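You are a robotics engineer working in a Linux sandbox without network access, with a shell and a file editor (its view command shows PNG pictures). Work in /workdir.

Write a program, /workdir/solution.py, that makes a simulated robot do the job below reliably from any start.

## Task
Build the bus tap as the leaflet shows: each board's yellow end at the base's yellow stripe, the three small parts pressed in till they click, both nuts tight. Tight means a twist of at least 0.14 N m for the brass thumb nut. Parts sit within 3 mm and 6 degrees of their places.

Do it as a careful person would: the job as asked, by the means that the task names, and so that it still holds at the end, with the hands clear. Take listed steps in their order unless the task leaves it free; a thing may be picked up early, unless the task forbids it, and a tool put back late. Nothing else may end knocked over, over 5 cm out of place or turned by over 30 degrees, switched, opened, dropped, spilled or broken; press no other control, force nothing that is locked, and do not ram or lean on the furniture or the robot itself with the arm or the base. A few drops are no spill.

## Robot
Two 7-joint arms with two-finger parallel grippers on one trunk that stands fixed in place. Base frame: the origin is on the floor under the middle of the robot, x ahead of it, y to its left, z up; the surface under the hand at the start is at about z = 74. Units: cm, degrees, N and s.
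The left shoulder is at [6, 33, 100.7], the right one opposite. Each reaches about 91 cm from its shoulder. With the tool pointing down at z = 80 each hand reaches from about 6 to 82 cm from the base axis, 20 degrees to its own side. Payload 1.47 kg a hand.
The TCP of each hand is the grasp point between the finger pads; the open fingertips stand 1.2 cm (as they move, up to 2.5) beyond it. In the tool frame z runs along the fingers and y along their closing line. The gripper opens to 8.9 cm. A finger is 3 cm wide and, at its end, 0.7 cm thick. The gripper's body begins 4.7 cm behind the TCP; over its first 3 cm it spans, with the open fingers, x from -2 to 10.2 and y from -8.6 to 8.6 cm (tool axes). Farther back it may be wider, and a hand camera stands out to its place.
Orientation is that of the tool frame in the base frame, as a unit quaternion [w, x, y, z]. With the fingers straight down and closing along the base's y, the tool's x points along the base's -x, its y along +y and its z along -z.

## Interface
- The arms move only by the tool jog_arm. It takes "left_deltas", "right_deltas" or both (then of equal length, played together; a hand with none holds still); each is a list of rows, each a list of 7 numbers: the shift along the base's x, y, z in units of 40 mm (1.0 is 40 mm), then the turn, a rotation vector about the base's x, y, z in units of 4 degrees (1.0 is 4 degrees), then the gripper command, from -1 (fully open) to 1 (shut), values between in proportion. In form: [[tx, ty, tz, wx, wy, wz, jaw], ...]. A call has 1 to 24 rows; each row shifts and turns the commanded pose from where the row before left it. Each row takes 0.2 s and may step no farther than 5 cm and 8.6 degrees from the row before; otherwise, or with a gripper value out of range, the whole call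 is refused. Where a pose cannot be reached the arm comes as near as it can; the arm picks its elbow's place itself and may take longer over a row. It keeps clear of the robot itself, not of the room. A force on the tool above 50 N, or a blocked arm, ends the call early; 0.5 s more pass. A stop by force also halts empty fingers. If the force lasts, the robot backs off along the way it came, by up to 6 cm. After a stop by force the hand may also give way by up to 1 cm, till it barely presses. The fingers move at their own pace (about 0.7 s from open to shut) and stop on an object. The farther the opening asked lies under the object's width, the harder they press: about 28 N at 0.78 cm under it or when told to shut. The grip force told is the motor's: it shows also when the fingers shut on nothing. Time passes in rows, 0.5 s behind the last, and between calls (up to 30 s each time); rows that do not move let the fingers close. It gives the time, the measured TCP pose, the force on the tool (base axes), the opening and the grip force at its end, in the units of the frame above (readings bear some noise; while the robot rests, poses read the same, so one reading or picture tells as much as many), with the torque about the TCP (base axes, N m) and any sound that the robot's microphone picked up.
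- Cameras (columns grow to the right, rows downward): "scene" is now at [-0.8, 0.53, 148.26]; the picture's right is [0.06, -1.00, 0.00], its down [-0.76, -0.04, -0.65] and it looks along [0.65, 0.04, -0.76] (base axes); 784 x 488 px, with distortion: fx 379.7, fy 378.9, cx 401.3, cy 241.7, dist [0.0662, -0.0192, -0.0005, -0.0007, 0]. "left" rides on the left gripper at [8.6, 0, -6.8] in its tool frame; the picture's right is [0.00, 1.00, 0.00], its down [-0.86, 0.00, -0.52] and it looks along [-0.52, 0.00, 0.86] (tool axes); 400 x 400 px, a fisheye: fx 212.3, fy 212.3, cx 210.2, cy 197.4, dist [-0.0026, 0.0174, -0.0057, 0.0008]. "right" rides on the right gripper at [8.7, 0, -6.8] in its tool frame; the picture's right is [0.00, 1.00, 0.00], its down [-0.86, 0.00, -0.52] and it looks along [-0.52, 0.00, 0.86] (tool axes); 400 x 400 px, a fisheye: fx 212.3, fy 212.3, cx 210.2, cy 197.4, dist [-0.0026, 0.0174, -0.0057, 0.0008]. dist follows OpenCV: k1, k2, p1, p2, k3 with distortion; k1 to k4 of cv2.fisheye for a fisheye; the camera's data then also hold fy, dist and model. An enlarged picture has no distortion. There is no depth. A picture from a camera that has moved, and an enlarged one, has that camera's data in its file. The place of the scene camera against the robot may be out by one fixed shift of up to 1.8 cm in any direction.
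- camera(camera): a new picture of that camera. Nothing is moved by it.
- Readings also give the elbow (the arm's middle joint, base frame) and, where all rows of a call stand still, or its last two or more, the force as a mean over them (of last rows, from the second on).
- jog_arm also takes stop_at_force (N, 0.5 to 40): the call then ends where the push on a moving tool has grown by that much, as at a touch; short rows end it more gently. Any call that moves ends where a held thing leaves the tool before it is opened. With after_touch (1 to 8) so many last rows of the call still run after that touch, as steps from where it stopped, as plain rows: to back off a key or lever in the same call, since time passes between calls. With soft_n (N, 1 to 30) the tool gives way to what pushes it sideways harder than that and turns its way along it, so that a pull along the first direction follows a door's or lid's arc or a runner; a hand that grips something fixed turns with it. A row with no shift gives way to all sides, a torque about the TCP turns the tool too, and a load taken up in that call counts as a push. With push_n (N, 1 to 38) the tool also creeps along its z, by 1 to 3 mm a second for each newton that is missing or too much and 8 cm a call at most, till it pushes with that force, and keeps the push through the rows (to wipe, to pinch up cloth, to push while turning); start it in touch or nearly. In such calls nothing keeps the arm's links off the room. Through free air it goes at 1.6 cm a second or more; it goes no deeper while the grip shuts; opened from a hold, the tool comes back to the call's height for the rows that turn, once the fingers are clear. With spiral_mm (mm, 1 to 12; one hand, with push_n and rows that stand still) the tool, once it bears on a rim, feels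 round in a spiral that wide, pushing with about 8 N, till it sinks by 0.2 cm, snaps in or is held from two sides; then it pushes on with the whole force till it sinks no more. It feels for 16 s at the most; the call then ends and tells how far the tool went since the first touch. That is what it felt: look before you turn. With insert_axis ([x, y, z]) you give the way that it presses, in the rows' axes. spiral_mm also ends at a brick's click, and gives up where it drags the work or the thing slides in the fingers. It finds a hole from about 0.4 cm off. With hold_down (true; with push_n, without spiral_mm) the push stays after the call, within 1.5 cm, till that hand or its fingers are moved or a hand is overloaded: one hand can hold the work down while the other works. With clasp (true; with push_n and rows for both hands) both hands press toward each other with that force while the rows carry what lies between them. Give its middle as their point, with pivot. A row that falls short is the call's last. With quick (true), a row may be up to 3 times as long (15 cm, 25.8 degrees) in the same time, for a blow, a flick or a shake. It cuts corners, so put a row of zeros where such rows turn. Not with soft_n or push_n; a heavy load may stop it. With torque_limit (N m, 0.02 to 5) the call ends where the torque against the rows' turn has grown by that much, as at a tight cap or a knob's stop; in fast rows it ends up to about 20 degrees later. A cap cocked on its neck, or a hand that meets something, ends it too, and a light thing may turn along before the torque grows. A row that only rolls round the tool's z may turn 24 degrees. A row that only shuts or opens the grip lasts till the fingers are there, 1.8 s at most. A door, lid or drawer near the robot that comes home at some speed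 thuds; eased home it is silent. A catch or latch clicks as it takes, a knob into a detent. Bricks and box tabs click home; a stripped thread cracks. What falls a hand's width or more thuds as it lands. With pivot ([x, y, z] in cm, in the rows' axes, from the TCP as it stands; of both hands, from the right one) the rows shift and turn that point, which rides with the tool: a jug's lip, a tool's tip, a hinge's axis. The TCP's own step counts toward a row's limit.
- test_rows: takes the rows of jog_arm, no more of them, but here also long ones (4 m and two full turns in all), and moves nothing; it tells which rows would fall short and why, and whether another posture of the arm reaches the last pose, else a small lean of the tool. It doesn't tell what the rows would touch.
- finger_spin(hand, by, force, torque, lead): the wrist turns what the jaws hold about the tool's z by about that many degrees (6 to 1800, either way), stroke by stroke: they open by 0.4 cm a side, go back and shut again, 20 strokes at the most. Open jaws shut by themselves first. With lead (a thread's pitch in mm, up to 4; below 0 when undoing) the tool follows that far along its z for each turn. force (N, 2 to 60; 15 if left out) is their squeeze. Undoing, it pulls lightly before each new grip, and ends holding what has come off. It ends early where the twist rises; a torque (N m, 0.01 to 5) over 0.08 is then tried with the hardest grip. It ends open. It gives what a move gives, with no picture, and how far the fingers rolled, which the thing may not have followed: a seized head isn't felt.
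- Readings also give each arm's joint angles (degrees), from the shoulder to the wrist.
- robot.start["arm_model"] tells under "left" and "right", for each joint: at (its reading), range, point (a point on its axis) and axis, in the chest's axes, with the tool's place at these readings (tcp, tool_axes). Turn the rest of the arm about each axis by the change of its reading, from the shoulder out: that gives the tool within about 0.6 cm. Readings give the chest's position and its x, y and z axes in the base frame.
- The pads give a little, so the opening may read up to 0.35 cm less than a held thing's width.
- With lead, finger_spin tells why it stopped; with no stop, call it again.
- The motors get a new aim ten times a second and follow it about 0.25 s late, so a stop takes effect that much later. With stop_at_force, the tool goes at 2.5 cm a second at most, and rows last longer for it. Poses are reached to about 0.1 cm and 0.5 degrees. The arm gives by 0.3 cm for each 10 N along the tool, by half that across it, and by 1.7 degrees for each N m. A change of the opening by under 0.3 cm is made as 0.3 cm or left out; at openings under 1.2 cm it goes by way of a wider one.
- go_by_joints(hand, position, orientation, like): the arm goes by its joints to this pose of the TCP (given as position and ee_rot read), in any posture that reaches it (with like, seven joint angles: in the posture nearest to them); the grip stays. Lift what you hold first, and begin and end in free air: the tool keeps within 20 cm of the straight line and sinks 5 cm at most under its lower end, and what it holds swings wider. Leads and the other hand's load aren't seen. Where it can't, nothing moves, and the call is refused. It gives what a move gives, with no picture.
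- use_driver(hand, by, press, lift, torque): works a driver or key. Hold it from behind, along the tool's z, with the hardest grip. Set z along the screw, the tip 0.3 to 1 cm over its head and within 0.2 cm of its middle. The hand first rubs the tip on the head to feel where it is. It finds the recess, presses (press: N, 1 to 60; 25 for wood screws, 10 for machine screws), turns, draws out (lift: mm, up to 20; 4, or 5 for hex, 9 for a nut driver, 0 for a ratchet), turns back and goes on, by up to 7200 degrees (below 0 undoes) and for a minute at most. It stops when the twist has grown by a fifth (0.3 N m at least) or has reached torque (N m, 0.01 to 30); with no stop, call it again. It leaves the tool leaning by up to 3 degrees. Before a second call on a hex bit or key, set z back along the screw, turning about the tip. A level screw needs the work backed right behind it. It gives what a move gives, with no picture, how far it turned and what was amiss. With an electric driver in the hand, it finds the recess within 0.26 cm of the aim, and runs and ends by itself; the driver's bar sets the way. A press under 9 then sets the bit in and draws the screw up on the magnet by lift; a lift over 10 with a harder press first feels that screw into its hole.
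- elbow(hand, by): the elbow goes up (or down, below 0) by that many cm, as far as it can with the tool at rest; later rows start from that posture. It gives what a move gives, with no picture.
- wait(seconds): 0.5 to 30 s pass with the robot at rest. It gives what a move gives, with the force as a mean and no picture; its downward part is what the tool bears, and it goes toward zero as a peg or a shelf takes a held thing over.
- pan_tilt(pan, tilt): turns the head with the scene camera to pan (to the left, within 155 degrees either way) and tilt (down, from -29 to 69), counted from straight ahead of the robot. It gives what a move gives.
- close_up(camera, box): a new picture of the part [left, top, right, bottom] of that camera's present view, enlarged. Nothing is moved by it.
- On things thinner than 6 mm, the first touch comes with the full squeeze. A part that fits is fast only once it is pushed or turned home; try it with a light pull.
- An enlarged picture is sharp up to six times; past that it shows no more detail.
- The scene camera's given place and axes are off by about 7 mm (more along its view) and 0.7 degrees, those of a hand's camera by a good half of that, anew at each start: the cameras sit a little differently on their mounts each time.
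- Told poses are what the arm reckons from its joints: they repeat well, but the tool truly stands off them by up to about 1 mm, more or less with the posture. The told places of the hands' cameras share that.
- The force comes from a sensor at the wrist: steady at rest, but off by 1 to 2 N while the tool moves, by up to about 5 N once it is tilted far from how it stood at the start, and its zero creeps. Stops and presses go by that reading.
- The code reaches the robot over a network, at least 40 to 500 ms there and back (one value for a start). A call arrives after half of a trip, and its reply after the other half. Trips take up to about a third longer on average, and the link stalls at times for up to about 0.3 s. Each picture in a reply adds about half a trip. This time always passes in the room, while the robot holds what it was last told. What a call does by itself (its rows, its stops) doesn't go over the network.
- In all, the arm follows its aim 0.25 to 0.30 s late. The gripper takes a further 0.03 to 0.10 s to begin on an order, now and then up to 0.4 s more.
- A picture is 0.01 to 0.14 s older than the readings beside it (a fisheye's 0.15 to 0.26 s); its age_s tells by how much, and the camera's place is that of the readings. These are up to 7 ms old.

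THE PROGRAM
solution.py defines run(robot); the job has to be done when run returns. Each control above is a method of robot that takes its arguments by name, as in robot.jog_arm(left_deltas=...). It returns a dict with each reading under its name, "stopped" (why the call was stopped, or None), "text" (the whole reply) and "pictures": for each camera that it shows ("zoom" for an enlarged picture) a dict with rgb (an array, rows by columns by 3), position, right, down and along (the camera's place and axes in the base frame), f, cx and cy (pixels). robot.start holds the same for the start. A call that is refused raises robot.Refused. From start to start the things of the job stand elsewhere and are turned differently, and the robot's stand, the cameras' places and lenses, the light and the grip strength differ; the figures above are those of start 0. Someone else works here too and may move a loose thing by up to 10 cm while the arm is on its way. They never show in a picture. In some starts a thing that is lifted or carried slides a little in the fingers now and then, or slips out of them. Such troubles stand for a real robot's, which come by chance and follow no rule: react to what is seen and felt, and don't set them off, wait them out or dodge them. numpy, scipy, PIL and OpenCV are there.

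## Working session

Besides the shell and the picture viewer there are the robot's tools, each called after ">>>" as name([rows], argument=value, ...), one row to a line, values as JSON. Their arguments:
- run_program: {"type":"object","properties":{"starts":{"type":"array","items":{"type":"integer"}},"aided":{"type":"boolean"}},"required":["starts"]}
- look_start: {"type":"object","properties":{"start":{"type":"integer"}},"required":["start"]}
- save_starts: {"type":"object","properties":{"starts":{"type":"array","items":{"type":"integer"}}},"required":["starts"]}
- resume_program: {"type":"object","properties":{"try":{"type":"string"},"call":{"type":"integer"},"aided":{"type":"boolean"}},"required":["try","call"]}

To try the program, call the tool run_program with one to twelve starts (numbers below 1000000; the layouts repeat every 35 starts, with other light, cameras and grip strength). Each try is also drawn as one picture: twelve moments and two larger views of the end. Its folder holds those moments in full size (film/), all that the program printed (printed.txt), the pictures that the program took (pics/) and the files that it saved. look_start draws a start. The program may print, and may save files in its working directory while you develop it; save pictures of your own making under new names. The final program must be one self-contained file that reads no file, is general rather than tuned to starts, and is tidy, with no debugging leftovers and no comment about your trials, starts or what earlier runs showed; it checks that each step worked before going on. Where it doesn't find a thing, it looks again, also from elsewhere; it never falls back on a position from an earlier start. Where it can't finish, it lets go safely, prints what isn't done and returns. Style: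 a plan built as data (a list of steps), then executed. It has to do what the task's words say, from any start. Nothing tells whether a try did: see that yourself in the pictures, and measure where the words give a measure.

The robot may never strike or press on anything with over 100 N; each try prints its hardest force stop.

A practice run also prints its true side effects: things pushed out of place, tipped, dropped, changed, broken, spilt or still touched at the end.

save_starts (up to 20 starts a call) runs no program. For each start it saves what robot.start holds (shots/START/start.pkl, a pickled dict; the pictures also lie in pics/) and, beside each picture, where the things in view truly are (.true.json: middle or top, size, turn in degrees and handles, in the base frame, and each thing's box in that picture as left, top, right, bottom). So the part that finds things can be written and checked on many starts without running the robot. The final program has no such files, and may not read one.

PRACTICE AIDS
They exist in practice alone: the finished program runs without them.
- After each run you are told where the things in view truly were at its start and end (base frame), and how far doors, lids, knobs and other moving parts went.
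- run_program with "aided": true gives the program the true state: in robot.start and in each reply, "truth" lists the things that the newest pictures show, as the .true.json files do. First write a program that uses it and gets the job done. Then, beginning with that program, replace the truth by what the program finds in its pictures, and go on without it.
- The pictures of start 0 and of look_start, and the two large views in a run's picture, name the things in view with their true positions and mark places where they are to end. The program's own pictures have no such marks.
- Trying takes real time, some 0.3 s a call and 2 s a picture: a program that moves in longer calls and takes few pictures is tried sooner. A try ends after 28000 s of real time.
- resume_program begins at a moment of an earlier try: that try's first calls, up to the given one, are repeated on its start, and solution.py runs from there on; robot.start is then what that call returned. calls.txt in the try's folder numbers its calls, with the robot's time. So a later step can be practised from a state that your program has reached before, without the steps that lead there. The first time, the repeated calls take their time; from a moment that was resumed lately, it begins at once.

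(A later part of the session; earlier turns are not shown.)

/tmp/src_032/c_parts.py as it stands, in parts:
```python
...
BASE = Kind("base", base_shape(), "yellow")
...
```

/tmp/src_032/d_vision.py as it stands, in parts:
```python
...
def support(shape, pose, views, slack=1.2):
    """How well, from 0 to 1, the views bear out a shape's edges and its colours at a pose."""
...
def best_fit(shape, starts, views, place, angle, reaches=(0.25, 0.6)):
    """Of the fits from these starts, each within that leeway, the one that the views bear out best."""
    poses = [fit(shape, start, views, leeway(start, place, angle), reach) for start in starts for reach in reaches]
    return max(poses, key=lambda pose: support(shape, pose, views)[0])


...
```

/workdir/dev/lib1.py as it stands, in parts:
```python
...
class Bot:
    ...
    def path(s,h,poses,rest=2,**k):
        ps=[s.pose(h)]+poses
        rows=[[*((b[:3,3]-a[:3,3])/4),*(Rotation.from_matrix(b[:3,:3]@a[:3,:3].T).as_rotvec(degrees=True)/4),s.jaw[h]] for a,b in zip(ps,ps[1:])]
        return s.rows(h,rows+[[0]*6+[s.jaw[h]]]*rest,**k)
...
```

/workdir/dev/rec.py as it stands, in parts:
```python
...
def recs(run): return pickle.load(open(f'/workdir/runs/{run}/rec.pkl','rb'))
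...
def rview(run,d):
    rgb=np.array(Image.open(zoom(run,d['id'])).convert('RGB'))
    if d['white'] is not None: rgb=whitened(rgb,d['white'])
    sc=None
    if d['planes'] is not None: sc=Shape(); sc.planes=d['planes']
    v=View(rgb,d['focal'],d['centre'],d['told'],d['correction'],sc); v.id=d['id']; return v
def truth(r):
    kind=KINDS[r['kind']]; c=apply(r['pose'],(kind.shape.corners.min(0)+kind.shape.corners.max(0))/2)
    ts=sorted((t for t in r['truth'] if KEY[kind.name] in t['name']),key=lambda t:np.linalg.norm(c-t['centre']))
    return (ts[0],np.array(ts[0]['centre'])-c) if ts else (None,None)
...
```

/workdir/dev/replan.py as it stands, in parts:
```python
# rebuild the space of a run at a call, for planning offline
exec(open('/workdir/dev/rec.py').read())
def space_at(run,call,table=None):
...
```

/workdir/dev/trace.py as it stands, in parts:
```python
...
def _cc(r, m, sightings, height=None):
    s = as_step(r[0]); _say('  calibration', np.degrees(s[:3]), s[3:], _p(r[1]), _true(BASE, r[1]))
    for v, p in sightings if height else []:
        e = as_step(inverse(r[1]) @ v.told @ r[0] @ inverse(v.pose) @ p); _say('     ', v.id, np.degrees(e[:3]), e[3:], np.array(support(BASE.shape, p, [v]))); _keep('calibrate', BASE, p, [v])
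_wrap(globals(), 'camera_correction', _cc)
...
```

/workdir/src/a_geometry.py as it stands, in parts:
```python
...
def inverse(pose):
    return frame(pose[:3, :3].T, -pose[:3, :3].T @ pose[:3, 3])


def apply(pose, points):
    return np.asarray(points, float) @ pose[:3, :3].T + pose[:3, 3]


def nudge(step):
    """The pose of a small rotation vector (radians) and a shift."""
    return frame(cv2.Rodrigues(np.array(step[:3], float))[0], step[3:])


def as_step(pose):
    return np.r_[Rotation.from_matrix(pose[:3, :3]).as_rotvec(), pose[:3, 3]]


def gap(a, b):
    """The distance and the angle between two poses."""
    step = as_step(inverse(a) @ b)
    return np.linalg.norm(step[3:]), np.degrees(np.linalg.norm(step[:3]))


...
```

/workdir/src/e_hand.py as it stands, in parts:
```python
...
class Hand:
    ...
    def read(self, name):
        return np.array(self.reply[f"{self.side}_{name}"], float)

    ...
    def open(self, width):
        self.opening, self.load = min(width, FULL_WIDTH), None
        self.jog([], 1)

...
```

```bash
cd /workdir; sed -n 1,45p runs/033_start124/log.txt | cut -c1-220; echo; sed -n 1,30p runs/033_start111/log.txt | cut -c1-220
```

```text
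[10 t15 r24]    merit sight_base 10 0.85 [0.91 0.69] [ 55.88 -13.63  76.13]/[177.9   0.1  -0.1]   TRUE d[ 1.02 -0.67 -0.88] yaw178.0 tilt0
[13 t20 r33]    merit sight_base 13 0.98 [0.98 0.97] [ 57.06 -14.55  76.66]/[178.   -0.1   0.1]   TRUE d[-0.16  0.24 -1.41] yaw178.0 tilt0
[16 t26 r43]    merit sight_base 16 0.83 [0.97 0.5 ] [ 57.18 -15.36  76.37]/[178.   -0.2   0.2]   TRUE d[-0.29  1.05 -1.12] yaw178.0 tilt0
[19 t29 r48]    merit sight_base 19 0.87 [0.89 0.82] [ 56.21 -15.42  76.17]/[178.3  -0.6  -0.2]   TRUE d[ 0.66  1.13 -0.92] yaw178.0 tilt0
[26 t44 r72]    merit sight_base 26 0.69 [0.64 0.8 ] [ 55.94 -15.16  76.03]/[178.9  -0.4  -0.3]   TRUE d[ 0.94  0.88 -0.78] yaw178.0 tilt0
[29 t49 r82]    merit sight_base 29 0.99 [0.98 1.  ] [ 57.03 -14.19  74.64]/[178.2  -0.2  -0.2]   TRUE d[-0.14 -0.1   0.61] yaw178.0 tilt0
[32 t54 r92]    merit sight_base 32 0.91 [0.87 0.99] [ 56.52 -14.31  74.73]/[178.5  -0.3  -0.3]   TRUE d[0.37 0.03 0.52] yaw178.0 tilt0
[35 t57 r98]    merit sight_base 35 0.97 [0.95 0.99] [ 56.72 -14.44  74.62]/[178.2  -0.3  -0.3]   TRUE d[0.17 0.15 0.63] yaw178.0 tilt0
[35 t57 r98]   calibration [ 0.13 -0.16 -0.16] [-0.18 -0.04  1.5 ] [ 56.79 -14.44  75.2 ]/[178.1  -0.2  -0. ]   TRUE d[0.1  0.14 0.05] yaw178.0 tilt0
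[35 t57 r98]   calibration [-0.01  0.07 -0.18] [ 0.28 -0.38  0.48] [ 56.81 -14.68  74.25]/[178.6  -0.3  -0.2]   TRUE d[0.07 0.4  1.  ] yaw178.0 tilt0
[35 t57 r98]   calibration [-0.01  0.06 -0.16] [ 0.28 -0.15  0.03] [ 56.76 -14.5   74.72]/[178.6  -0.3  -0.2]   TRUE d[0.13 0.22 0.53] yaw178.0 tilt0
[35 t57 r98]       26 [-0.02  0.    0.44] [1.01 0.45 1.17] [0.64 0.8 ]
[35 t57 r98]       29 [ 0.06  0.09 -0.17] [-0.03 -0.08 -0.12] [0.98 1.  ]
[35 t57 r98]       32 [-0.08 -0.03  0.08] [0.03 0.06 0.03] [0.87 0.99]
[35 t57 r98]       35 [ 0.05 -0.05 -0.2 ] [-0.28 -0.12 -0.06] [0.95 0.99]
[35 t57 r98]   calibration [ 0.17 -0.23 -0.06] [-0.08 -0.32  1.89] [ 56.92 -14.36  74.73]/[178.   -0.2  -0.1]   TRUE d[-0.03  0.06  0.52] yaw178.0 tilt0
[35 t57 r98]       10 [ 0.01  0.07 -0.2 ] [-0.03  0.1   0.02] [0.91 0.69]
[35 t57 r98]       13 [-0.03 -0.08  0.07] [-0.04 -0.15  0.03] [0.98 0.97]
[35 t57 r98]       16 [ 0.05  0.17 -0.06] [ 0.04 -0.02  0.03] [0.97 0.5 ]
[35 t57 r98]       19 [-0.02 -0.16  0.2 ] [ 0.02  0.02 -0.03] [0.89 0.82]
[35 t57 r98] table 73.62
[35 t57 r98] ===== stack black board [0.  0.  0.6] False
[40 t69 r125]   recognise black board [40] scene 0.86 [0.8 1. ]  [65.33 22.81 76.05]/[ 4.5 -0.2 -0.1]   TRUE d[ 0.98 -0.38 -0.44] yaw4.0 tilt0
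[43 t74 r132]   recognise black board [43]  0.62 [0.87 0.94]  [66.18 22.4  74.98]/[ 4.4  0.1 -0.1]   TRUE d[0.13 0.02 0.63] yaw4.0 tilt0
[46 t80 r142]   recognise black board [43, 46]  0.62 [0.63 0.89]  [66.26 22.3  75.34]/[ 4.4 -0.3  1.2]   TRUE d[0.06 0.14 0.27] yaw4.0 tilt0
[50 t92 r164]   recognise black board [50] scene 0.54 [0.63 0.33]  [64.9  31.78 75.73]/[ 4.4 -0.6 -0.1]   TRUE d[ 1.42 -9.35 -0.11] yaw4.0 tilt0
[51 t92 r166]   recognise black board [51] scene 0.59 [0.7  0.33]  [64.57 10.46 75.98]/[164.4  -5.1 -16.5]   TRUE d[ 1.13 12.17 -0.32] yaw4.0 tilt0
[52 t92 r169]   recognise black board [52] scene 0.34 [0.34 0.47]  [66.59 16.36 75.09]/[ 80.   12.9 -17.9]   TRUE d[-0.41  6.21  0.49] yaw4.0 tilt0
[53 t92 r171]   recognise black board [53] scene 0.21 [0.21 0.26]  [78.92 46.66 73.37]/[-91.2  -0.7   2.4]   TRUE d[-12.91 -24.57   2.24] yaw4.0 tilt0
[54 t92 r174]   recognise black board [54] scene 0.22 [0.15 0.39]  [83.41 44.81 73.62]/[-172.8    0.    -0. ]   TRUE d[-17.72 -22.45   1.99] yaw4.0 tilt0
[55 t92 r176]   recognise black board [55] scene 0.26 [0.25 0.3 ]  [40.51 45.12 73.63]/[-89.6   0.2   0. ]   TRUE d[ 25.49 -23.03   1.98] yaw4.0 tilt0
[56 t92 r178]   recognise black board [56] scene 0.15 [0.17 0.32]  [57.13 44.46 73.34]/[ 0.3 -0.6  4.6]   TRUE d[  9.18 -22.02   2.27] yaw4.0 tilt0
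[57 t92 r183]   recognise black board [57] scene 0.21 [0.16 0.32]  [78.32 -2.1  73.63]/[-59.3   0.1  -0.2]   TRUE d[-12.16  24.23   1.98] yaw4.0 tilt0
[58 t92 r185]   recognise black board [58] scene 0.27 [0.28 0.31]  [44.6  43.04 73.73]/[2.4 3.2 5.8]   TRUE d[ 21.68 -20.57   1.87] yaw4.0 tilt0
[59 t92 r188]   recognise black board [59] scene 0.12 [0.07 0.23]  [104.21 -23.02  73.6 ]/[46.3 -0.5  5.8]   TRUE d[-38.03  45.68   2.02] yaw4.0 tilt0
[62 t100 r196]   recognise black board [62]  0.30 [0.35 0.19]  [63.8  12.94 74.85]/[-106.3   -0.1   -5.9]   TRUE d[2.07 9.17 0.76] yaw4.0 tilt0
[65 t103 r202]   recognise black board [65]  0.49 [0.73 0.36]  [65.53 31.16 74.97]/[4.3 0.1 0.2]   TRUE d[ 0.77 -8.73  0.64] yaw4.0 tilt0
[68 t106 r208]   recognise black board [68]  0.31 [0.3  0.34]  [67.62 15.42 73.7 ]/[-80.    1.2  -4.7]   TRUE d[-1.61  6.68  1.91] yaw4.0 tilt0
[71 t109 r214]   recognise black board [71]  0.21 [0.23 0.17]  [43.04 44.83 73.62]/[-89.8   0.    0. ]   TRUE d[ 22.96 -22.74   1.99] yaw4.0 tilt0
[74 t115 r224]   recognise black board [74]  0.58 [0.69 0.33]  [65.09  9.93 74.8 ]/[164.6  -6.8 -15.8]   TRUE d[ 0.59 12.7   0.86] yaw4.0 tilt0
[74 t115 r224]   recognise black board [74]  0.43 [0.41 0.47]  [80.06 11.34 73.62]/[-90.9   2.6  -2.4]   TRUE d[-14.08  10.77   1.98] yaw4.0 tilt0
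[74 t115 r224]   recognise black board [74]  0.45 [0.67 0.  ]  [ 56.84 -14.75  73.57]/[89.7 -3.6 -0.6]   TRUE d[ 9.17 37.49  2.06] yaw4.0 tilt0
[74 t115 r224]   from hand [72.   -4.   73.62] []
[80 t126 r240]   recognise black board [80]  0.55 [0.77 0.65]  [ 58.41 -16.26  73.61]/[178.    5.9  -7. ]   TRUE d[ 7.34 38.73  1.97] yaw4.0 tilt0
[80 t126 r240]   from hand [ 72.   -28.    73.62] []

[9 t15 r30]    merit sight_base 9 0.68 [0.57 0.96] [51.19  8.62 74.9 ]/[174.2   2.8  -1.6]   TRUE d[-0.64 -0.05  0.26] yaw172.0 tilt1
[12 t21 r40]    merit sight_base 12 0.97 [0.96 0.99] [50.3   8.84 74.5 ]/[171.4   1.   -0.8]   TRUE d[ 0.16 -0.31  0.65] yaw172.0 tilt1
[15 t27 r51]    merit sight_base 15 0.94 [0.94 0.94] [50.04  8.19 74.77]/[171.4   0.9   0.1]   TRUE d[0.4  0.3  0.38] yaw172.0 tilt1
[18 t31 r58]    merit sight_base 18 0.94 [0.94 0.94] [50.68  7.65 74.8 ]/[170.9   0.5   0.1]   TRUE d[-0.25  0.83  0.35] yaw172.0 tilt1
[25 t48 r86]    merit sight_base 25 0.92 [0.89 1.  ] [51.02  8.49 74.73]/[171.8   1.3  -0.3]   TRUE d[-0.55  0.02  0.42] yaw172.0 tilt1
[28 t54 r95]    merit sight_base 28 0.98 [0.97 1.  ] [50.8   8.5  74.56]/[171.5   1.3   0.1]   TRUE d[-0.33 -0.02  0.59] yaw172.0 tilt1
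[31 t60 r106]    merit sight_base 31 0.98 [0.97 0.99] [50.34  8.61 74.56]/[171.7   1.1   0.6]   TRUE d[ 0.11 -0.14  0.59] yaw172.0 tilt1
[34 t64 r114]    merit sight_base 34 0.90 [0.86 1.  ] [50.5   8.85 74.54]/[172.    0.3   0.2]   TRUE d[-0.09 -0.36  0.61] yaw172.0 tilt1
[34 t64 r114]   calibration [ 0.89 -0.09 -0.32] [ 0.01 -0.08 -0.38] [50.65  8.32 74.9 ]/[171.6   1.6  -0.6]   TRUE d[-0.16  0.2   0.25] yaw172.0 tilt1
[34 t64 r114]   calibration [-0.   -0.32 -0.37] [-0.04  0.08 -0.56] [50.56  8.53 75.1 ]/[171.9   1.    0.1]   TRUE d[-0.11 -0.04  0.05] yaw172.0 tilt1
[34 t64 r114]   calibration [-0.01 -0.29 -0.4 ] [-0.03  0.02 -0.48] [50.59  8.55 75.  ]/[171.9   1.    0.1]   TRUE d[-0.14 -0.06  0.15] yaw172.0 tilt1
[34 t64 r114]       25 [ 0.07  0.09 -0.14] [-0.    0.04  0.01] [0.89 1.  ]
[34 t64 r114]       28 [-0.09 -0.06  0.02] [-0.03 -0.02  0.03] [0.97 1.  ]
[34 t64 r114]       31 [ 0.04  0.19 -0.04] [ 0.02 -0.    0.02] [0.97 0.99]
[34 t64 r114]       34 [-0.02 -0.27  0.19] [ 0.01 -0.01 -0.05] [0.86 1.  ]
[34 t64 r114]   calibration [ 0.88 -0.08 -0.33] [ 0.   -0.04 -0.46] [50.63  8.33 75.  ]/[171.6   1.5  -0.5]   TRUE d[-0.15  0.19  0.15] yaw172.0 tilt1
[34 t64 r114]       9 [-0.37  0.7   2.77] [-0.01  0.11 -0.19] [0.57 0.96]
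[34 t64 r114]       12 [ 0.47 -0.03  0.09] [ 0.12 -0.06 -0.02] [0.96 0.99]
[34 t64 r114]       15 [ 0.02  0.04 -0.35] [-0.02 -0.06 -0.01] [0.94 0.94]
[34 t64 r114]       18 [-0.03 -1.13 -0.15] [-0.02  0.04  0.08] [0.94 0.94]
[34 t64 r114] table 73.9
[34 t64 r114] ===== stack black board [0.  0.  0.6] False
[40 t76 r137]   recognise black board [40] scene 0.87 [0.81 1.  ]  [62.31 28.41 75.34]/[-32.9  -0.3   0.2]   TRUE d[-0.45  0.32  0.28] yaw-32.0 tilt0
[43 t82 r146]   recognise black board [43]  0.84 [0.85 0.81]  [61.82 28.88 75.27]/[-31.7   2.9  -0.2]   TRUE d[ 0.02 -0.13  0.33] yaw-32.0 tilt0
[46 t87 r156]   recognise black board [43, 46]  0.83 [0.69 0.8 ]  [61.84 28.77 75.58]/[-32.3  -0.2   1. ]   TRUE d[ 0.03 -0.03  0.03] yaw-32.0 tilt0
[46 t87 r156]   plan left FINAL cost 0.92 w1.3 o2.5 gc0.29 [61.76 28.77 78.43] yaw-32 tilt1 -> [50.6   8.3  78.45] yaw172 tilt2 0.0s
[51 t98 r171]    merit pick 51 0.80 [0.75 0.92] [62.05 28.91 75.58]/[-32.1  -0.2   1. ]   TRUE d[-0.18 -0.16  0.03] yaw-32.0 tilt0
[56 t107 r184]   picked 1.22 offset [-0.01  0.   -0.01] [ 62.  65. -78. 102.  67.  73. 114.]
[59 t113 r202]   track 59 far [ 0.11 -0.03] -0.04 [0.97 0.98]   TRUE d[-0.05  0.14  0.15] yaw172.0 tilt1
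[61 t116 r210]   load 61 moved [0.01 0.2  0.04] [0.1 0.3 0.3] [0.7  0.79]   TRUE d[0.07 0.03 0.13] yaw171.0 tilt2
```

```bash
cd /workdir; cat dev/off.py; grep -h "merit sight_base" runs/03[0-3]_*/log.txt | awk '{print $7, $8}' | tr -d '[' | sort -n | head -20 | tr '\n' ';'; echo; grep -h "merit sight_base" runs/03[0-3]_*/log.txt | wc -l; cp -r src /tmp/src_033
```

```text
import pickle,time,sys,glob
for f in sorted(glob.glob('/workdir/src/[a-z]_*.py')): exec(open(f).read())
sys.path.insert(0,'/workdir/dev'); from grid import grid
np.set_printoptions(precision=3,suppress=True,linewidth=160)
def load(run): return {s['name']:s for s in pickle.load(open(f'/workdir/runs/{run}/shots.pkl','rb'))}
def tipz(w): return 2.5-5.3+np.sqrt(5.3**2-(w/2-.95)**2)
def fing(w):
    s=Shape(); tip=tipz(w)
    for k in(-1,1):
        a,b=sorted([k*w/2,k*(w/2+.7)]); s.solid(oblong(-1.5,1.5,a,b),tip-3.9,tip)
        a,b=sorted([k*w/2,k*(w/2+1.4)]); s.solid(oblong(-1.1,1.1,a,b),-5,tip-.7)
    s.solid(oblong(-2,2,-5,5),-12,-4.7)
    return s
def tcp(s): return frame(s['tcp'][1],s['tcp'][0])
def V(s,corr=np.eye(4),extra=None):
    p=s['pic']; sc=fing(s['width']).moved(tcp(s))
    return View(p['rgb'],p['f'],(p['cx'],p['cy']),told_pose(p),corr,sc+extra if extra else sc)
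def P(x,y,z,yaw=0): return shift(x,y,z)@turn(Z,yaw)
def show(p): return f"{p[:3,3]} {Rotation.from_matrix(p[:3,:3]).as_euler('ZYX',degrees=True).round(2)}"
def overlay(v,items,k=1.6):
    im=cv2.resize(v.rgb,None,fx=k,fy=k,interpolation=cv2.INTER_CUBIC)
    for sh,p in items:
        m=Match(v,sh,p,3); px=m.found-m.offsets[:,None]*m.normals
        for a,o,w in zip(px,m.offsets,m.weights): cv2.circle(im,tuple((((a+.5)*k-.5)*8).round().astype(int)),8,(0,255,0) if w>0.1 and abs(o)<1.2 else (255,0,255),-1,cv2.LINE_AA,3)
    return im
DOWN=frame(np.diag([-1.,1,-1]))
0.59 0.51;0.66 0.54;0.67 0.6;0.68 0.57;0.69 0.57;0.69 0.64;0.70 0.68;0.83 0.95;0.83 0.97;0.84 0.77;0.84 0.78;0.84 0.86;0.85 0.79;0.85 0.91;0.85 0.95;0.86 0.8;0.87 0.81;0.87 0.81;0.87 0.82;0.87 0.83;
224
```

```bash
cd /workdir; cat src/c_parts.py
```

```text
# ---------------------------------------------------------------- the kit

PLATE, STANDOFF, BOARD, SPACER = 1.0, 0.6, 0.16, 2.4      # thicknesses and heights
POST_X, POST_Y = 4.3, 2.0
TALL_POST, SHORT_POST = 7.0, 6.4
NUT_PITCH = 0.8                                           # mm
POSTS = list(itertools.product((-POST_X, POST_X), (-POST_Y, POST_Y)))
MODULE_X, PURPLE_X = 1.7, 1.5                             # the sockets' places along their boards
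SOCKET_TOP = 0.98                                         # over a board's underside

# The lettering on a module reads from its long nose to its short one.
LETTERING = {
    "red": """......###..##.##..#.###..###.......
              ......##....#.#...#.##..#..##......
              ......#.#...###...#..####...#......
              ......#.#...###...#.#.####.##......
              ......##.....#....#..##..###.......""",
    "blue": """........###......#....#....#.......
               ......#######...###...##...#.......
               ......##...##..####...###..#.......
               ......##.......####...###..#.......
               ......##.......##.##..######.......
               ......##......######..#..###.......
               ......##...##.#######.#..###.......
               .......#####..##...##.#...##.......
               ........###........................""",
}


def base_shape():
    """The origin lies on the plate, between the posts; the yellow stripe is at -x."""
    shape = Shape(0.25)
    shape.solid(oblong(-7.45, 7.45, -4.45, 4.45), -PLATE, 0)
    shape.mark(oblong(-7.33, 7.33, -4.34, 4.34), 0)
    shape.mark(oblong(-7.31, -5.78, -3.99, 3.99), 0)
    for x, y in POSTS:
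        top, taper, tip = (TALL_POST, 0.1, 0.154) if x * y > 0 else (SHORT_POST, 0.4, 0.09)
        shape.prism(ring(x, y, 0.517, 6, 30), 0, STANDOFF)
        shape.prism(ring(x, y, 0.238, 16), STANDOFF, top - taper, top=False, foot=False)
        shape.mark(ring(x, y, tip, 8), top)
    shape.paint("yellow", [-6.9, -6.2], np.linspace(-3.6, 3.6, 10), [0], Z)
    shape.paint("grey", np.linspace(-3, 6.8, 6), np.linspace(-3, 3.9, 5), [0], Z)
    return shape


def board_shape(colour):
    """The origin lies on the underside, between the holes; the yellow end is at -x."""
    shape = Shape(0.2)
    shape.prism(oblong(-5.62, 5.0, -2.8, 2.8), 0, BOARD)
    shape.edge([-4.97, -2.8, BOARD], [-4.97, 2.8, BOARD], Z, Z)
    for x, y in POSTS:
        shape.mark(ring(x, y, 0.315, 12), BOARD)
    shape.paint("yellow", [-5.3], np.linspace(-2.5, 2.5, 12), [BOARD], Z)
    shape.paint(colour, [-4.6, -3.6, 3.7, 4.6], [-1.2, -0.4, 0.4, 1.2], [BOARD], Z)
    shape.paint(colour, np.linspace(-3, 3, 6), [-2.55, 2.55], [BOARD], Z)
    if colour == "dark":
        for x in (-MODULE_X, MODULE_X):
            shape.prism(oblong(x - 1.505, x + 1.385, -0.64, 0.64), BOARD, SOCKET_TOP, foot=False)
            shape.mark(oblong(x - 1.365, x + 0.065, -0.5, 0.5), SOCKET_TOP)
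            shape.mark(oblong(x + 0.385, x + 1.245, -0.5, 0.5), SOCKET_TOP)
            shape.paint("white", x + np.linspace(-1.3, 1.3, 4), [-0.55, 0.55], [SOCKET_TOP], Z)
    elif colour == "green":
        shape.prism(oblong(0.43, 2.55, -0.64, 0.64), BOARD, SOCKET_TOP)
        shape.mark(oblong(0.57, 2.41, -0.5, 0.5), SOCKET_TOP)
        shape.paint("dark", np.linspace(0.6, 2.4, 4), [-0.45, 0.45], [SOCKET_TOP], Z)
    else:
        shape.prism(oblong(-1.48, 1.48, -0.56, 0.56), BOARD, 1.5)
        for x in (-1, 0, 1):
            shape.mark(ring(x, 0, 0.26, 8), 1.5)
        shape.paint("green", np.linspace(-1.3, 1.3, 6), [-0.4, 0.4], [1.5], Z)
    return shape


def plug_shape(colour, length, width, noses):
    shape = Shape(length / 22)
    low, high = [-length / 2, -width / 2, -0.3], [length / 2, width / 2, 1.0]
    shape.prism(oblong(low[0], high[0], low[1], high[1]), -0.3, 1.0, rounding=0.08)
    shape.paint_box(colour, low, high)
    for x0, x1 in noses:
        shape.prism(oblong(x0, x1, -0.36, 0.36), -1.0, -0.3, top=False, rounding=0.03)
        shape.paint_box("dark", [x0, -0.36, -1.0], [x1, 0.36, -0.3], 2)
    return shape


def spacer_shape():
    shape = Shape(0.15)
    top = SPACER / 2
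    for y in (-POST_Y, POST_Y):
        shape.prism(ring(0, y, 0.59), -top, top)
        for side in (-1, 1):
            shape.mark(ring(0, y, 0.428, 12), side * top, side)
            shape.paint("dark", [-0.1, 0.1], [y - 0.1, y + 0.1], [side * top], side * Z)
    shape.prism(oblong(-0.47, 0.47, -1.55, 1.55), -top, top, rounding=0.05)
    edges = shape.edges
    shape.edges = edges[(abs(abs(edges[:, 1]) - 1.5) > 0.11) | (abs(edges[:, 0]) > 0.38)]
    shape.paint_box("white", [-0.47, -1.4, -top], [0.47, 1.4, top], 4)
    return shape


def nut_shape():
    shape = Shape(0.15)
    shape.prism(ring(0, 0, 1.03), -0.7, 0.7)
    for side in (-1, 1):
        shape.mark(ring(0, 0, 0.28, 12), 0.7 * side, side)
        shape.paint("gleam", [-0.55, 0.55], [-0.55, 0, 0.55], [0.7 * side], side * Z)
        shape.paint("dark", [-0.06, 0.06], [-0.06, 0.06], [0.7 * side], side * Z)
    for x, y in ring(0, 0, 1.03, 8):
        shape.paint("brass", [x], [y], [0.3], unit([x, y, 0]))
    return shape


@dataclass(eq=False)
class Kind:
    """A kind of part."""
    name: str
    shape: Shape
    colour: str                      # what it is noticed by
    holds: tuple = ()                # (closing axis, low corner, high corner); it is fitted by the first
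    rests: tuple = (Z,)              # which of its axes may point up when it lies about
    twins: tuple = (np.eye(4),)      # turns that leave it the same
    ledge: float = 0.0               # how high over its underside the fingertips have to stay
    round: bool = False              # whether its turn about its own z is of no account

    def __post_init__(self):
        self.size = np.ptp(self.shape.corners, axis=0).max()

    def height(self, up):
        """How high its origin is when it rests with that axis up."""
        return -(self.shape.corners @ up).min()

    def resting(self, level, step, ups=None):
        """Its poses when it rests at that level, turned in steps of so many degrees."""
        poses = []
        for up in ups or self.rests:
            alike = sum(np.allclose(apply(twin, up), up) for twin in self.twins)
            poses += [shift(z=level + self.height(up)) @ turn(Z, yaw) @ swing(up, Z)
                      for yaw in np.arange(0, 360 / alike, step)]
        return poses

    def tidied(self, pose):
        """Of the poses that look the same, the one with a resting axis most nearly up; and that axis."""
        if self.round:
            pose = pose @ turn(Z, np.degrees(np.arctan2(pose[2, 1], pose[2, 0])))
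        return max(((pose @ twin, up) for twin in self.twins for up in self.rests),
                   key=lambda pair: pair[0][2, :3] @ pair[1])


def board_kind(name, colour, noticed_by, x0, x1, half_width, top):
    block = [x0, -half_width, BOARD], [x1, half_width, top]
    return Kind(name, board_shape(colour), noticed_by, ((Y, *block), (X, *block)), ledge=BOARD + 0.05)


def plug_kind(name, colour, length, width, noses, twins=(np.eye(4),)):
    low, high = [-length / 2, -width / 2, -0.3], [length / 2, width / 2, 1.0]
    return Kind(name, plug_shape(colour, length, width, noses), colour,
                ((Y, low, high), (X, low, high), (Z, [*low[:2], -1.0], high)), (Z, Y, -Y, X, -X, -Z), twins)


MODULE_NOSES = ((-1.16, -0.1), (0.56, 1.11))

BASE = Kind("base", base_shape(), "yellow")
BLACK = board_kind("black board", "dark", "yellow", -3.21, 3.09, 0.64, SOCKET_TOP)
GREEN = board_kind("green board", "green", "green", 0.43, 2.55, 0.64, SOCKET_TOP)
BROWN = board_kind("brown board", "brown", "green", -1.48, 1.48, 0.56, 1.5)
BOARDS = BLACK, GREEN, BROWN
BLUE = plug_kind("blue module", "blue", 2.8, 2.0, MODULE_NOSES)
RED = plug_kind("red module", "red", 2.8, 2.0, MODULE_NOSES)
PURPLE = plug_kind("purple plug", "purple", 2.0, 1.3, ((-0.72, 0.72),), (np.eye(4), turn(Z, 180)))
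BAR = Kind("spacer", spacer_shape(), "white",
           ((Y, [-0.5, -2.59, -0.5], [0.5, 2.59, 1.2]), (X, [-0.48, -1.5, -0.9], [0.48, 1.5, 1.2]),
            *((apply(turn(Z, skew), Y), [-0.1, -2.59, -0.5], [0.1, 2.59, 1.2]) for skew in (-30, -18, 18, 30))),
           (Z, X), (np.eye(4), *(turn(axis, 180) for axis in (X, Y, Z))))
NUT = Kind("nut", nut_shape(), "brass", ((Y, [-0.9, -1.03, -0.7], [0.9, 1.03, 0.7]),), (Z, X),
           tuple(turn(Z, yaw) @ turn(X, flip) for flip in (0, 180) for yaw in range(0, 360, 30)), round=True)
```

```bash
cd /workdir; cat > /tmp/cal.py <<'EOF'
exec(open('/workdir/dev/rec.py').read())
import os,re
from multiprocessing import Pool
def cc(sightings, height=None, loss='soft_l1', prior=0.4):
    first = sightings[0][1]
    def errors(values):
        correction, pose = nudge(values[:6]), first @ nudge(values[6:])
        steps = [as_step(inverse(pose) @ view.told @ correction @ inverse(view.pose) @ seen) for view, seen in sightings]
        return np.r_[(steps / np.repeat([0.004, 0.05], 3)).ravel(), values[:6] / [.012,.012,.012,0.4,0.4,prior], 0 if height is None else (pose[2, 3] - height) / 0.01]
    values = optimize.least_squares(errors, np.zeros(12), loss="soft_l1", x_scale="jac").x
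    if loss!='soft_l1': values = optimize.least_squares(errors, values, loss=loss, x_scale="jac").x
    return nudge(values[:6]), first @ nudge(values[6:])
def refitted(s):
    out=[]
    for i,(v,seen) in enumerate(s):
        c,p=cc(s[:i]+s[i+1:],prior=0.7)
        pred=v.pose@inverse(v.told@c)@p
        out.append((v,best_fit(BASE.shape,[pred,seen],[v],(2,2,2),(5,5,10))))
    return out
def one(run):
    R=[r for r in recs(run) if r['what']=='calibrate']
    if len(R)<6: return ''
    txt=open(f'/workdir/runs/{run}/log.txt').read()
    ids=[r['views'][0]['id'] for r in R]
    cut=[i for i in range(1,len(ids)) if ids[i]<ids[i-1]]
    if not cut: return ''
    out=run
    for part in (R[cut[0]:cut[0]+4],R[:cut[0]]):
        s=[(rview(run,r['views'][0]),r['pose']) for r in part]
        t=truth(part[0])[0]
        if t is None: return ''
        def err(p): 
            c=apply(p,(BASE.shape.corners.min(0)+BASE.shape.corners.max(0))/2); return np.array(t['centre'])-c
        a=cc(s); s2=refitted(s); b=cc(s2,prior=0.7); c=cc(s2,loss='cauchy',prior=0.7)
        sup=[support(BASE.shape,p,[v])[0] for v,p in s]; sup2=[support(BASE.shape,p,[v])[0] for v,p in s2]
        out+=f'\n   {min(sup):.2f}->{min(sup2):.2f} old{err(a[1]).round(2)} new{err(b[1]).round(2)} cauchy{err(c[1]).round(2)} drot{gap(a[0],b[0])[1]:.2f} {gap(b[0],c[0])[1]:.2f}'
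    return out
runs=[os.path.basename(r) for r in sorted(glob.glob('/workdir/runs/03[0-3]_*'))]
with Pool(2) as p:
    for o in p.imap(one,runs): print(o,flush=True)
EOF
OMP_NUM_THREADS=1 python3 /tmp/cal.py 2>&1 | cut -c1-170
```

```text
030_start0
   0.86->0.86 old[-0.01  0.07  0.06] new[-0.01  0.07  0.06] cauchy[-0.01  0.08  0.08] drot0.00 0.03
   0.90->0.90 old[-0.18  0.05  0.15] new[-0.18  0.05  0.14] cauchy[-0.18  0.05  0.14] drot0.03 0.01
030_start17
   0.90->0.90 old[ 0.08 -0.07  0.12] new[ 0.08 -0.07  0.12] cauchy[ 0.08 -0.07  0.12] drot0.00 0.01
   0.84->0.84 old[-0.1   0.07 -0.03] new[-0.1   0.07 -0.01] cauchy[-0.11  0.07 -0.  ] drot0.01 0.01
030_start2
   0.57->0.85 old[-0.07 -0.12 -0.23] new[ 0.04 -0.    0.08] cauchy[ 0.04 -0.    0.09] drot0.56 0.09
   0.54->0.80 old[ 0.06 -0.01  0.33] new[ 0.09  0.13 -0.16] cauchy[ 0.07  0.12 -0.07] drot2.63 0.64
030_start4
   0.82->0.82 old[-0.07  0.    0.03] new[-0.07  0.    0.03] cauchy[-0.08  0.    0.03] drot0.00 0.16
   0.83->0.83 old[ 0.   -0.11 -0.06] new[ 0.01 -0.11 -0.07] cauchy[-0.01 -0.11 -0.07] drot0.01 0.50
031_start53
   0.90->0.90 old[ 0.12 -0.01  0.1 ] new[ 0.12 -0.01  0.11] cauchy[ 0.12 -0.01  0.11] drot0.00 0.02
   0.82->0.81 old[ 0.06 -0.02  0.01] new[ 0.06 -0.02  0.02] cauchy[ 0.06 -0.02  0.03] drot0.01 0.15
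031_start56
   0.89->0.89 old[-0.   -0.14  0.06] new[-0.   -0.14  0.06] cauchy[-0.   -0.14  0.06] drot0.01 0.07
   0.83->0.83 old[-0.13 -0.09  0.11] new[-0.13 -0.09  0.11] cauchy[-0.14 -0.09  0.11] drot0.00 0.26
031_start57
   0.97->0.97 old[-0.05  0.02  0.25] new[-0.05  0.02  0.25] cauchy[-0.05  0.02  0.25] drot0.00 0.01
   0.87->0.87 old[-0.01  0.02  0.03] new[-0.01  0.02  0.02] cauchy[-0.01  0.02  0.03] drot0.00 0.04
031_start60
   0.85->0.85 old[0.07 0.03 0.05] new[0.07 0.03 0.05] cauchy[0.06 0.04 0.05] drot0.00 0.18
   0.86->0.86 old[-0.06 -0.05  0.09] new[-0.06 -0.05  0.08] cauchy[-0.08 -0.04  0.07] drot0.01 0.62
032_start49
   0.80->0.88 old[ 0.09  0.09 -0.02] new[0.12 0.1  0.03] cauchy[0.12 0.1  0.04] drot0.16 0.08
   0.86->0.91 old[0.03 0.11 0.01] new[ 0.03  0.13 -0.05] cauchy[ 0.03  0.13 -0.05] drot0.17 0.06
032_start51
   0.84->0.84 old[ 0.1  -0.    0.02] new[ 0.1  -0.    0.02] cauchy[0.11 0.   0.02] drot0.01 0.14
   0.89->0.89 old[ 0.01 -0.04  0.09] new[ 0.01 -0.04  0.09] cauchy[ 0.01 -0.04  0.11] drot0.00 0.01
032_start65
   0.83->0.86 old[-0.01 -0.08  0.05] new[ 0.02 -0.06  0.12] cauchy[ 0.01 -0.08  0.1 ] drot0.15 0.03
   0.86->0.86 old[ 0.02 -0.12 -0.04] new[ 0.02 -0.12 -0.06] cauchy[ 0.02 -0.11 -0.07] drot0.00 0.14
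032_start69
   0.83->0.84 old[-0.07 -0.08 -0.09] new[-0.07 -0.06 -0.04] cauchy[-0.06 -0.06 -0.03] drot0.20 0.01
   0.91->0.91 old[ 0.1  -0.01  0.04] new[ 0.1  -0.01  0.04] cauchy[ 0.1  -0.01  0.05] drot0.02 0.04
032_start73
   0.68->0.89 old[ 0.11 -0.06  0.06] new[ 0.07 -0.06  0.03] cauchy[ 0.07 -0.06  0.04] drot0.31 0.03
   0.87->0.87 old[ 0.06  0.1  -0.  ] new[0.06 0.1  0.  ] cauchy[0.06 0.1  0.  ] drot0.01 0.02
032_start77
   0.88->0.87 old[-0.04  0.1  -0.02] new[-0.05  0.1  -0.01] cauchy[-0.05  0.1  -0.01] drot0.00 0.01
   0.88->0.88 old[-0.08 -0.03  0.08] new[-0.08 -0.03  0.08] cauchy[-0.09 -0.05  0.08] drot0.02 0.48
032_start78
   0.86->0.86 old[ 0.01  0.1  -0.02] new[ 0.01  0.1  -0.02] cauchy[ 0.01  0.1  -0.02] drot0.00 0.06
   0.87->0.87 old[-0.08  0.03  0.06] new[-0.08  0.03  0.07] cauchy[-0.08  0.03  0.07] drot0.00 0.01
032_start91
   0.90->0.90 old[ 0.03 -0.04  0.06] new[ 0.03 -0.04  0.06] cauchy[ 0.03 -0.04  0.06] drot0.01 0.02
   0.84->0.84 old[ 0.04 -0.01  0.04] new[ 0.04 -0.01  0.04] cauchy[ 0.04 -0.    0.04] drot0.02 0.03
033_start110
   0.91->0.91 old[ 0.02  0.1  -0.07] new[ 0.02  0.1  -0.06] cauchy[ 0.02  0.11 -0.06] drot0.00 0.08
   0.85->0.85 old[-0.07  0.04  0.12] new[-0.07  0.05  0.1 ] cauchy[-0.08  0.05  0.09] drot0.00 0.67
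033_start111
   0.57->0.89 old[-0.16  0.2   0.25] new[-0.15  0.14  0.23] cauchy[-0.16  0.16  0.26] drot0.52 0.16
   0.86->0.86 old[-0.11 -0.04  0.05] new[-0.1  -0.04  0.04] cauchy[-0.1  -0.04  0.04] drot0.01 0.06
033_start115
   0.81->0.86 old[ 0.04 -0.03  0.09] new[ 0.02 -0.04  0.04] cauchy[ 0.02 -0.04  0.05] drot0.17 0.11
   0.78->0.82 old[ 0.09 -0.05 -0.11] new[ 0.08 -0.08 -0.  ] cauchy[ 0.06 -0.08  0.  ] drot0.12 0.64
033_start116
   0.85->0.88 old[-0.    0.07  0.09] new[-0.02  0.06  0.06] cauchy[-0.02  0.07  0.06] drot0.21 0.11
   0.85->0.85 old[-0.01 -0.05  0.02] new[-0.01 -0.05  0.03] cauchy[-0.02 -0.05  0.02] drot0.00 0.57
033_start117
   0.87->0.88 old[ 0.21 -0.02  0.07] new[ 0.21 -0.02  0.06] cauchy[ 0.2  -0.02  0.07] drot0.00 0.38
   0.86->0.86 old[-0.06 -0.09 -0.01] new[-0.06 -0.09 -0.  ] cauchy[-0.06 -0.1   0.01] drot0.00 0.01
033_start118
   0.79->0.79 old[-0.11  0.08 -0.04] new[-0.11  0.07 -0.03] cauchy[-0.13  0.08 -0.03] drot0.03 0.64
   0.86->0.86 old[-0.05  0.02  0.15] new[-0.05  0.02  0.14] cauchy[-0.06  0.02  0.14] drot0.00 0.24
033_start120
   0.83->0.84 old[-0.09  0.07  0.1 ] new[-0.09  0.08  0.08] cauchy[-0.09  0.1   0.03] drot0.07 0.63
   0.84->0.88 old[ 0.04  0.1  -0.05] new[ 0.03  0.09 -0.11] cauchy[ 0.03  0.09 -0.11] drot0.15 0.03
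033_start124
   0.89->0.89 old[0.1  0.14 0.05] new[0.1  0.13 0.06] cauchy[0.1  0.13 0.07] drot0.01 0.01
   0.64->0.87 old[0.07 0.4  1.  ] new[0.09 0.02 0.1 ] cauchy[0.09 0.03 0.1 ] drot0.21 0.03
033_start125
   0.85->0.84 old[ 0.09 -0.01  0.08] new[ 0.09 -0.01  0.09] cauchy[ 0.09 -0.02  0.11] drot0.08 0.04
   0.81->0.85 old[ 0.05 -0.    0.08] new[ 0.09 -0.04  0.2 ] cauchy[ 0.09 -0.04  0.22] drot0.25 0.03
033_start128
   0.82->0.89 old[ 0.    0.   -0.02] new[-0.02 -0.   -0.05] cauchy[-0.02 -0.   -0.05] drot0.14 0.09
   0.77->0.77 old[ 0.04  0.03 -0.11] new[ 0.04  0.03 -0.11] cauchy[ 0.05  0.02 -0.03] drot0.00 0.33
033_start129
   0.86->0.86 old[ 0.04 -0.09  0.17] new[ 0.04 -0.09  0.17] cauchy[ 0.04 -0.08  0.16] drot0.00 0.03
   0.86->0.89 old[ 0.02 -0.02  0.08] new[-0.   -0.02  0.05] cauchy[-0.   -0.02  0.05] drot0.19 0.03
033_start131
   0.60->0.86 old[-0.11 -0.13  0.08] new[-0.15 -0.09  0.06] cauchy[-0.16 -0.09  0.07] drot0.55 0.14
   0.90->0.90 old[ 0.08 -0.17  0.09] new[ 0.08 -0.17  0.07] cauchy[ 0.09 -0.16  0.07] drot0.01 0.02
```

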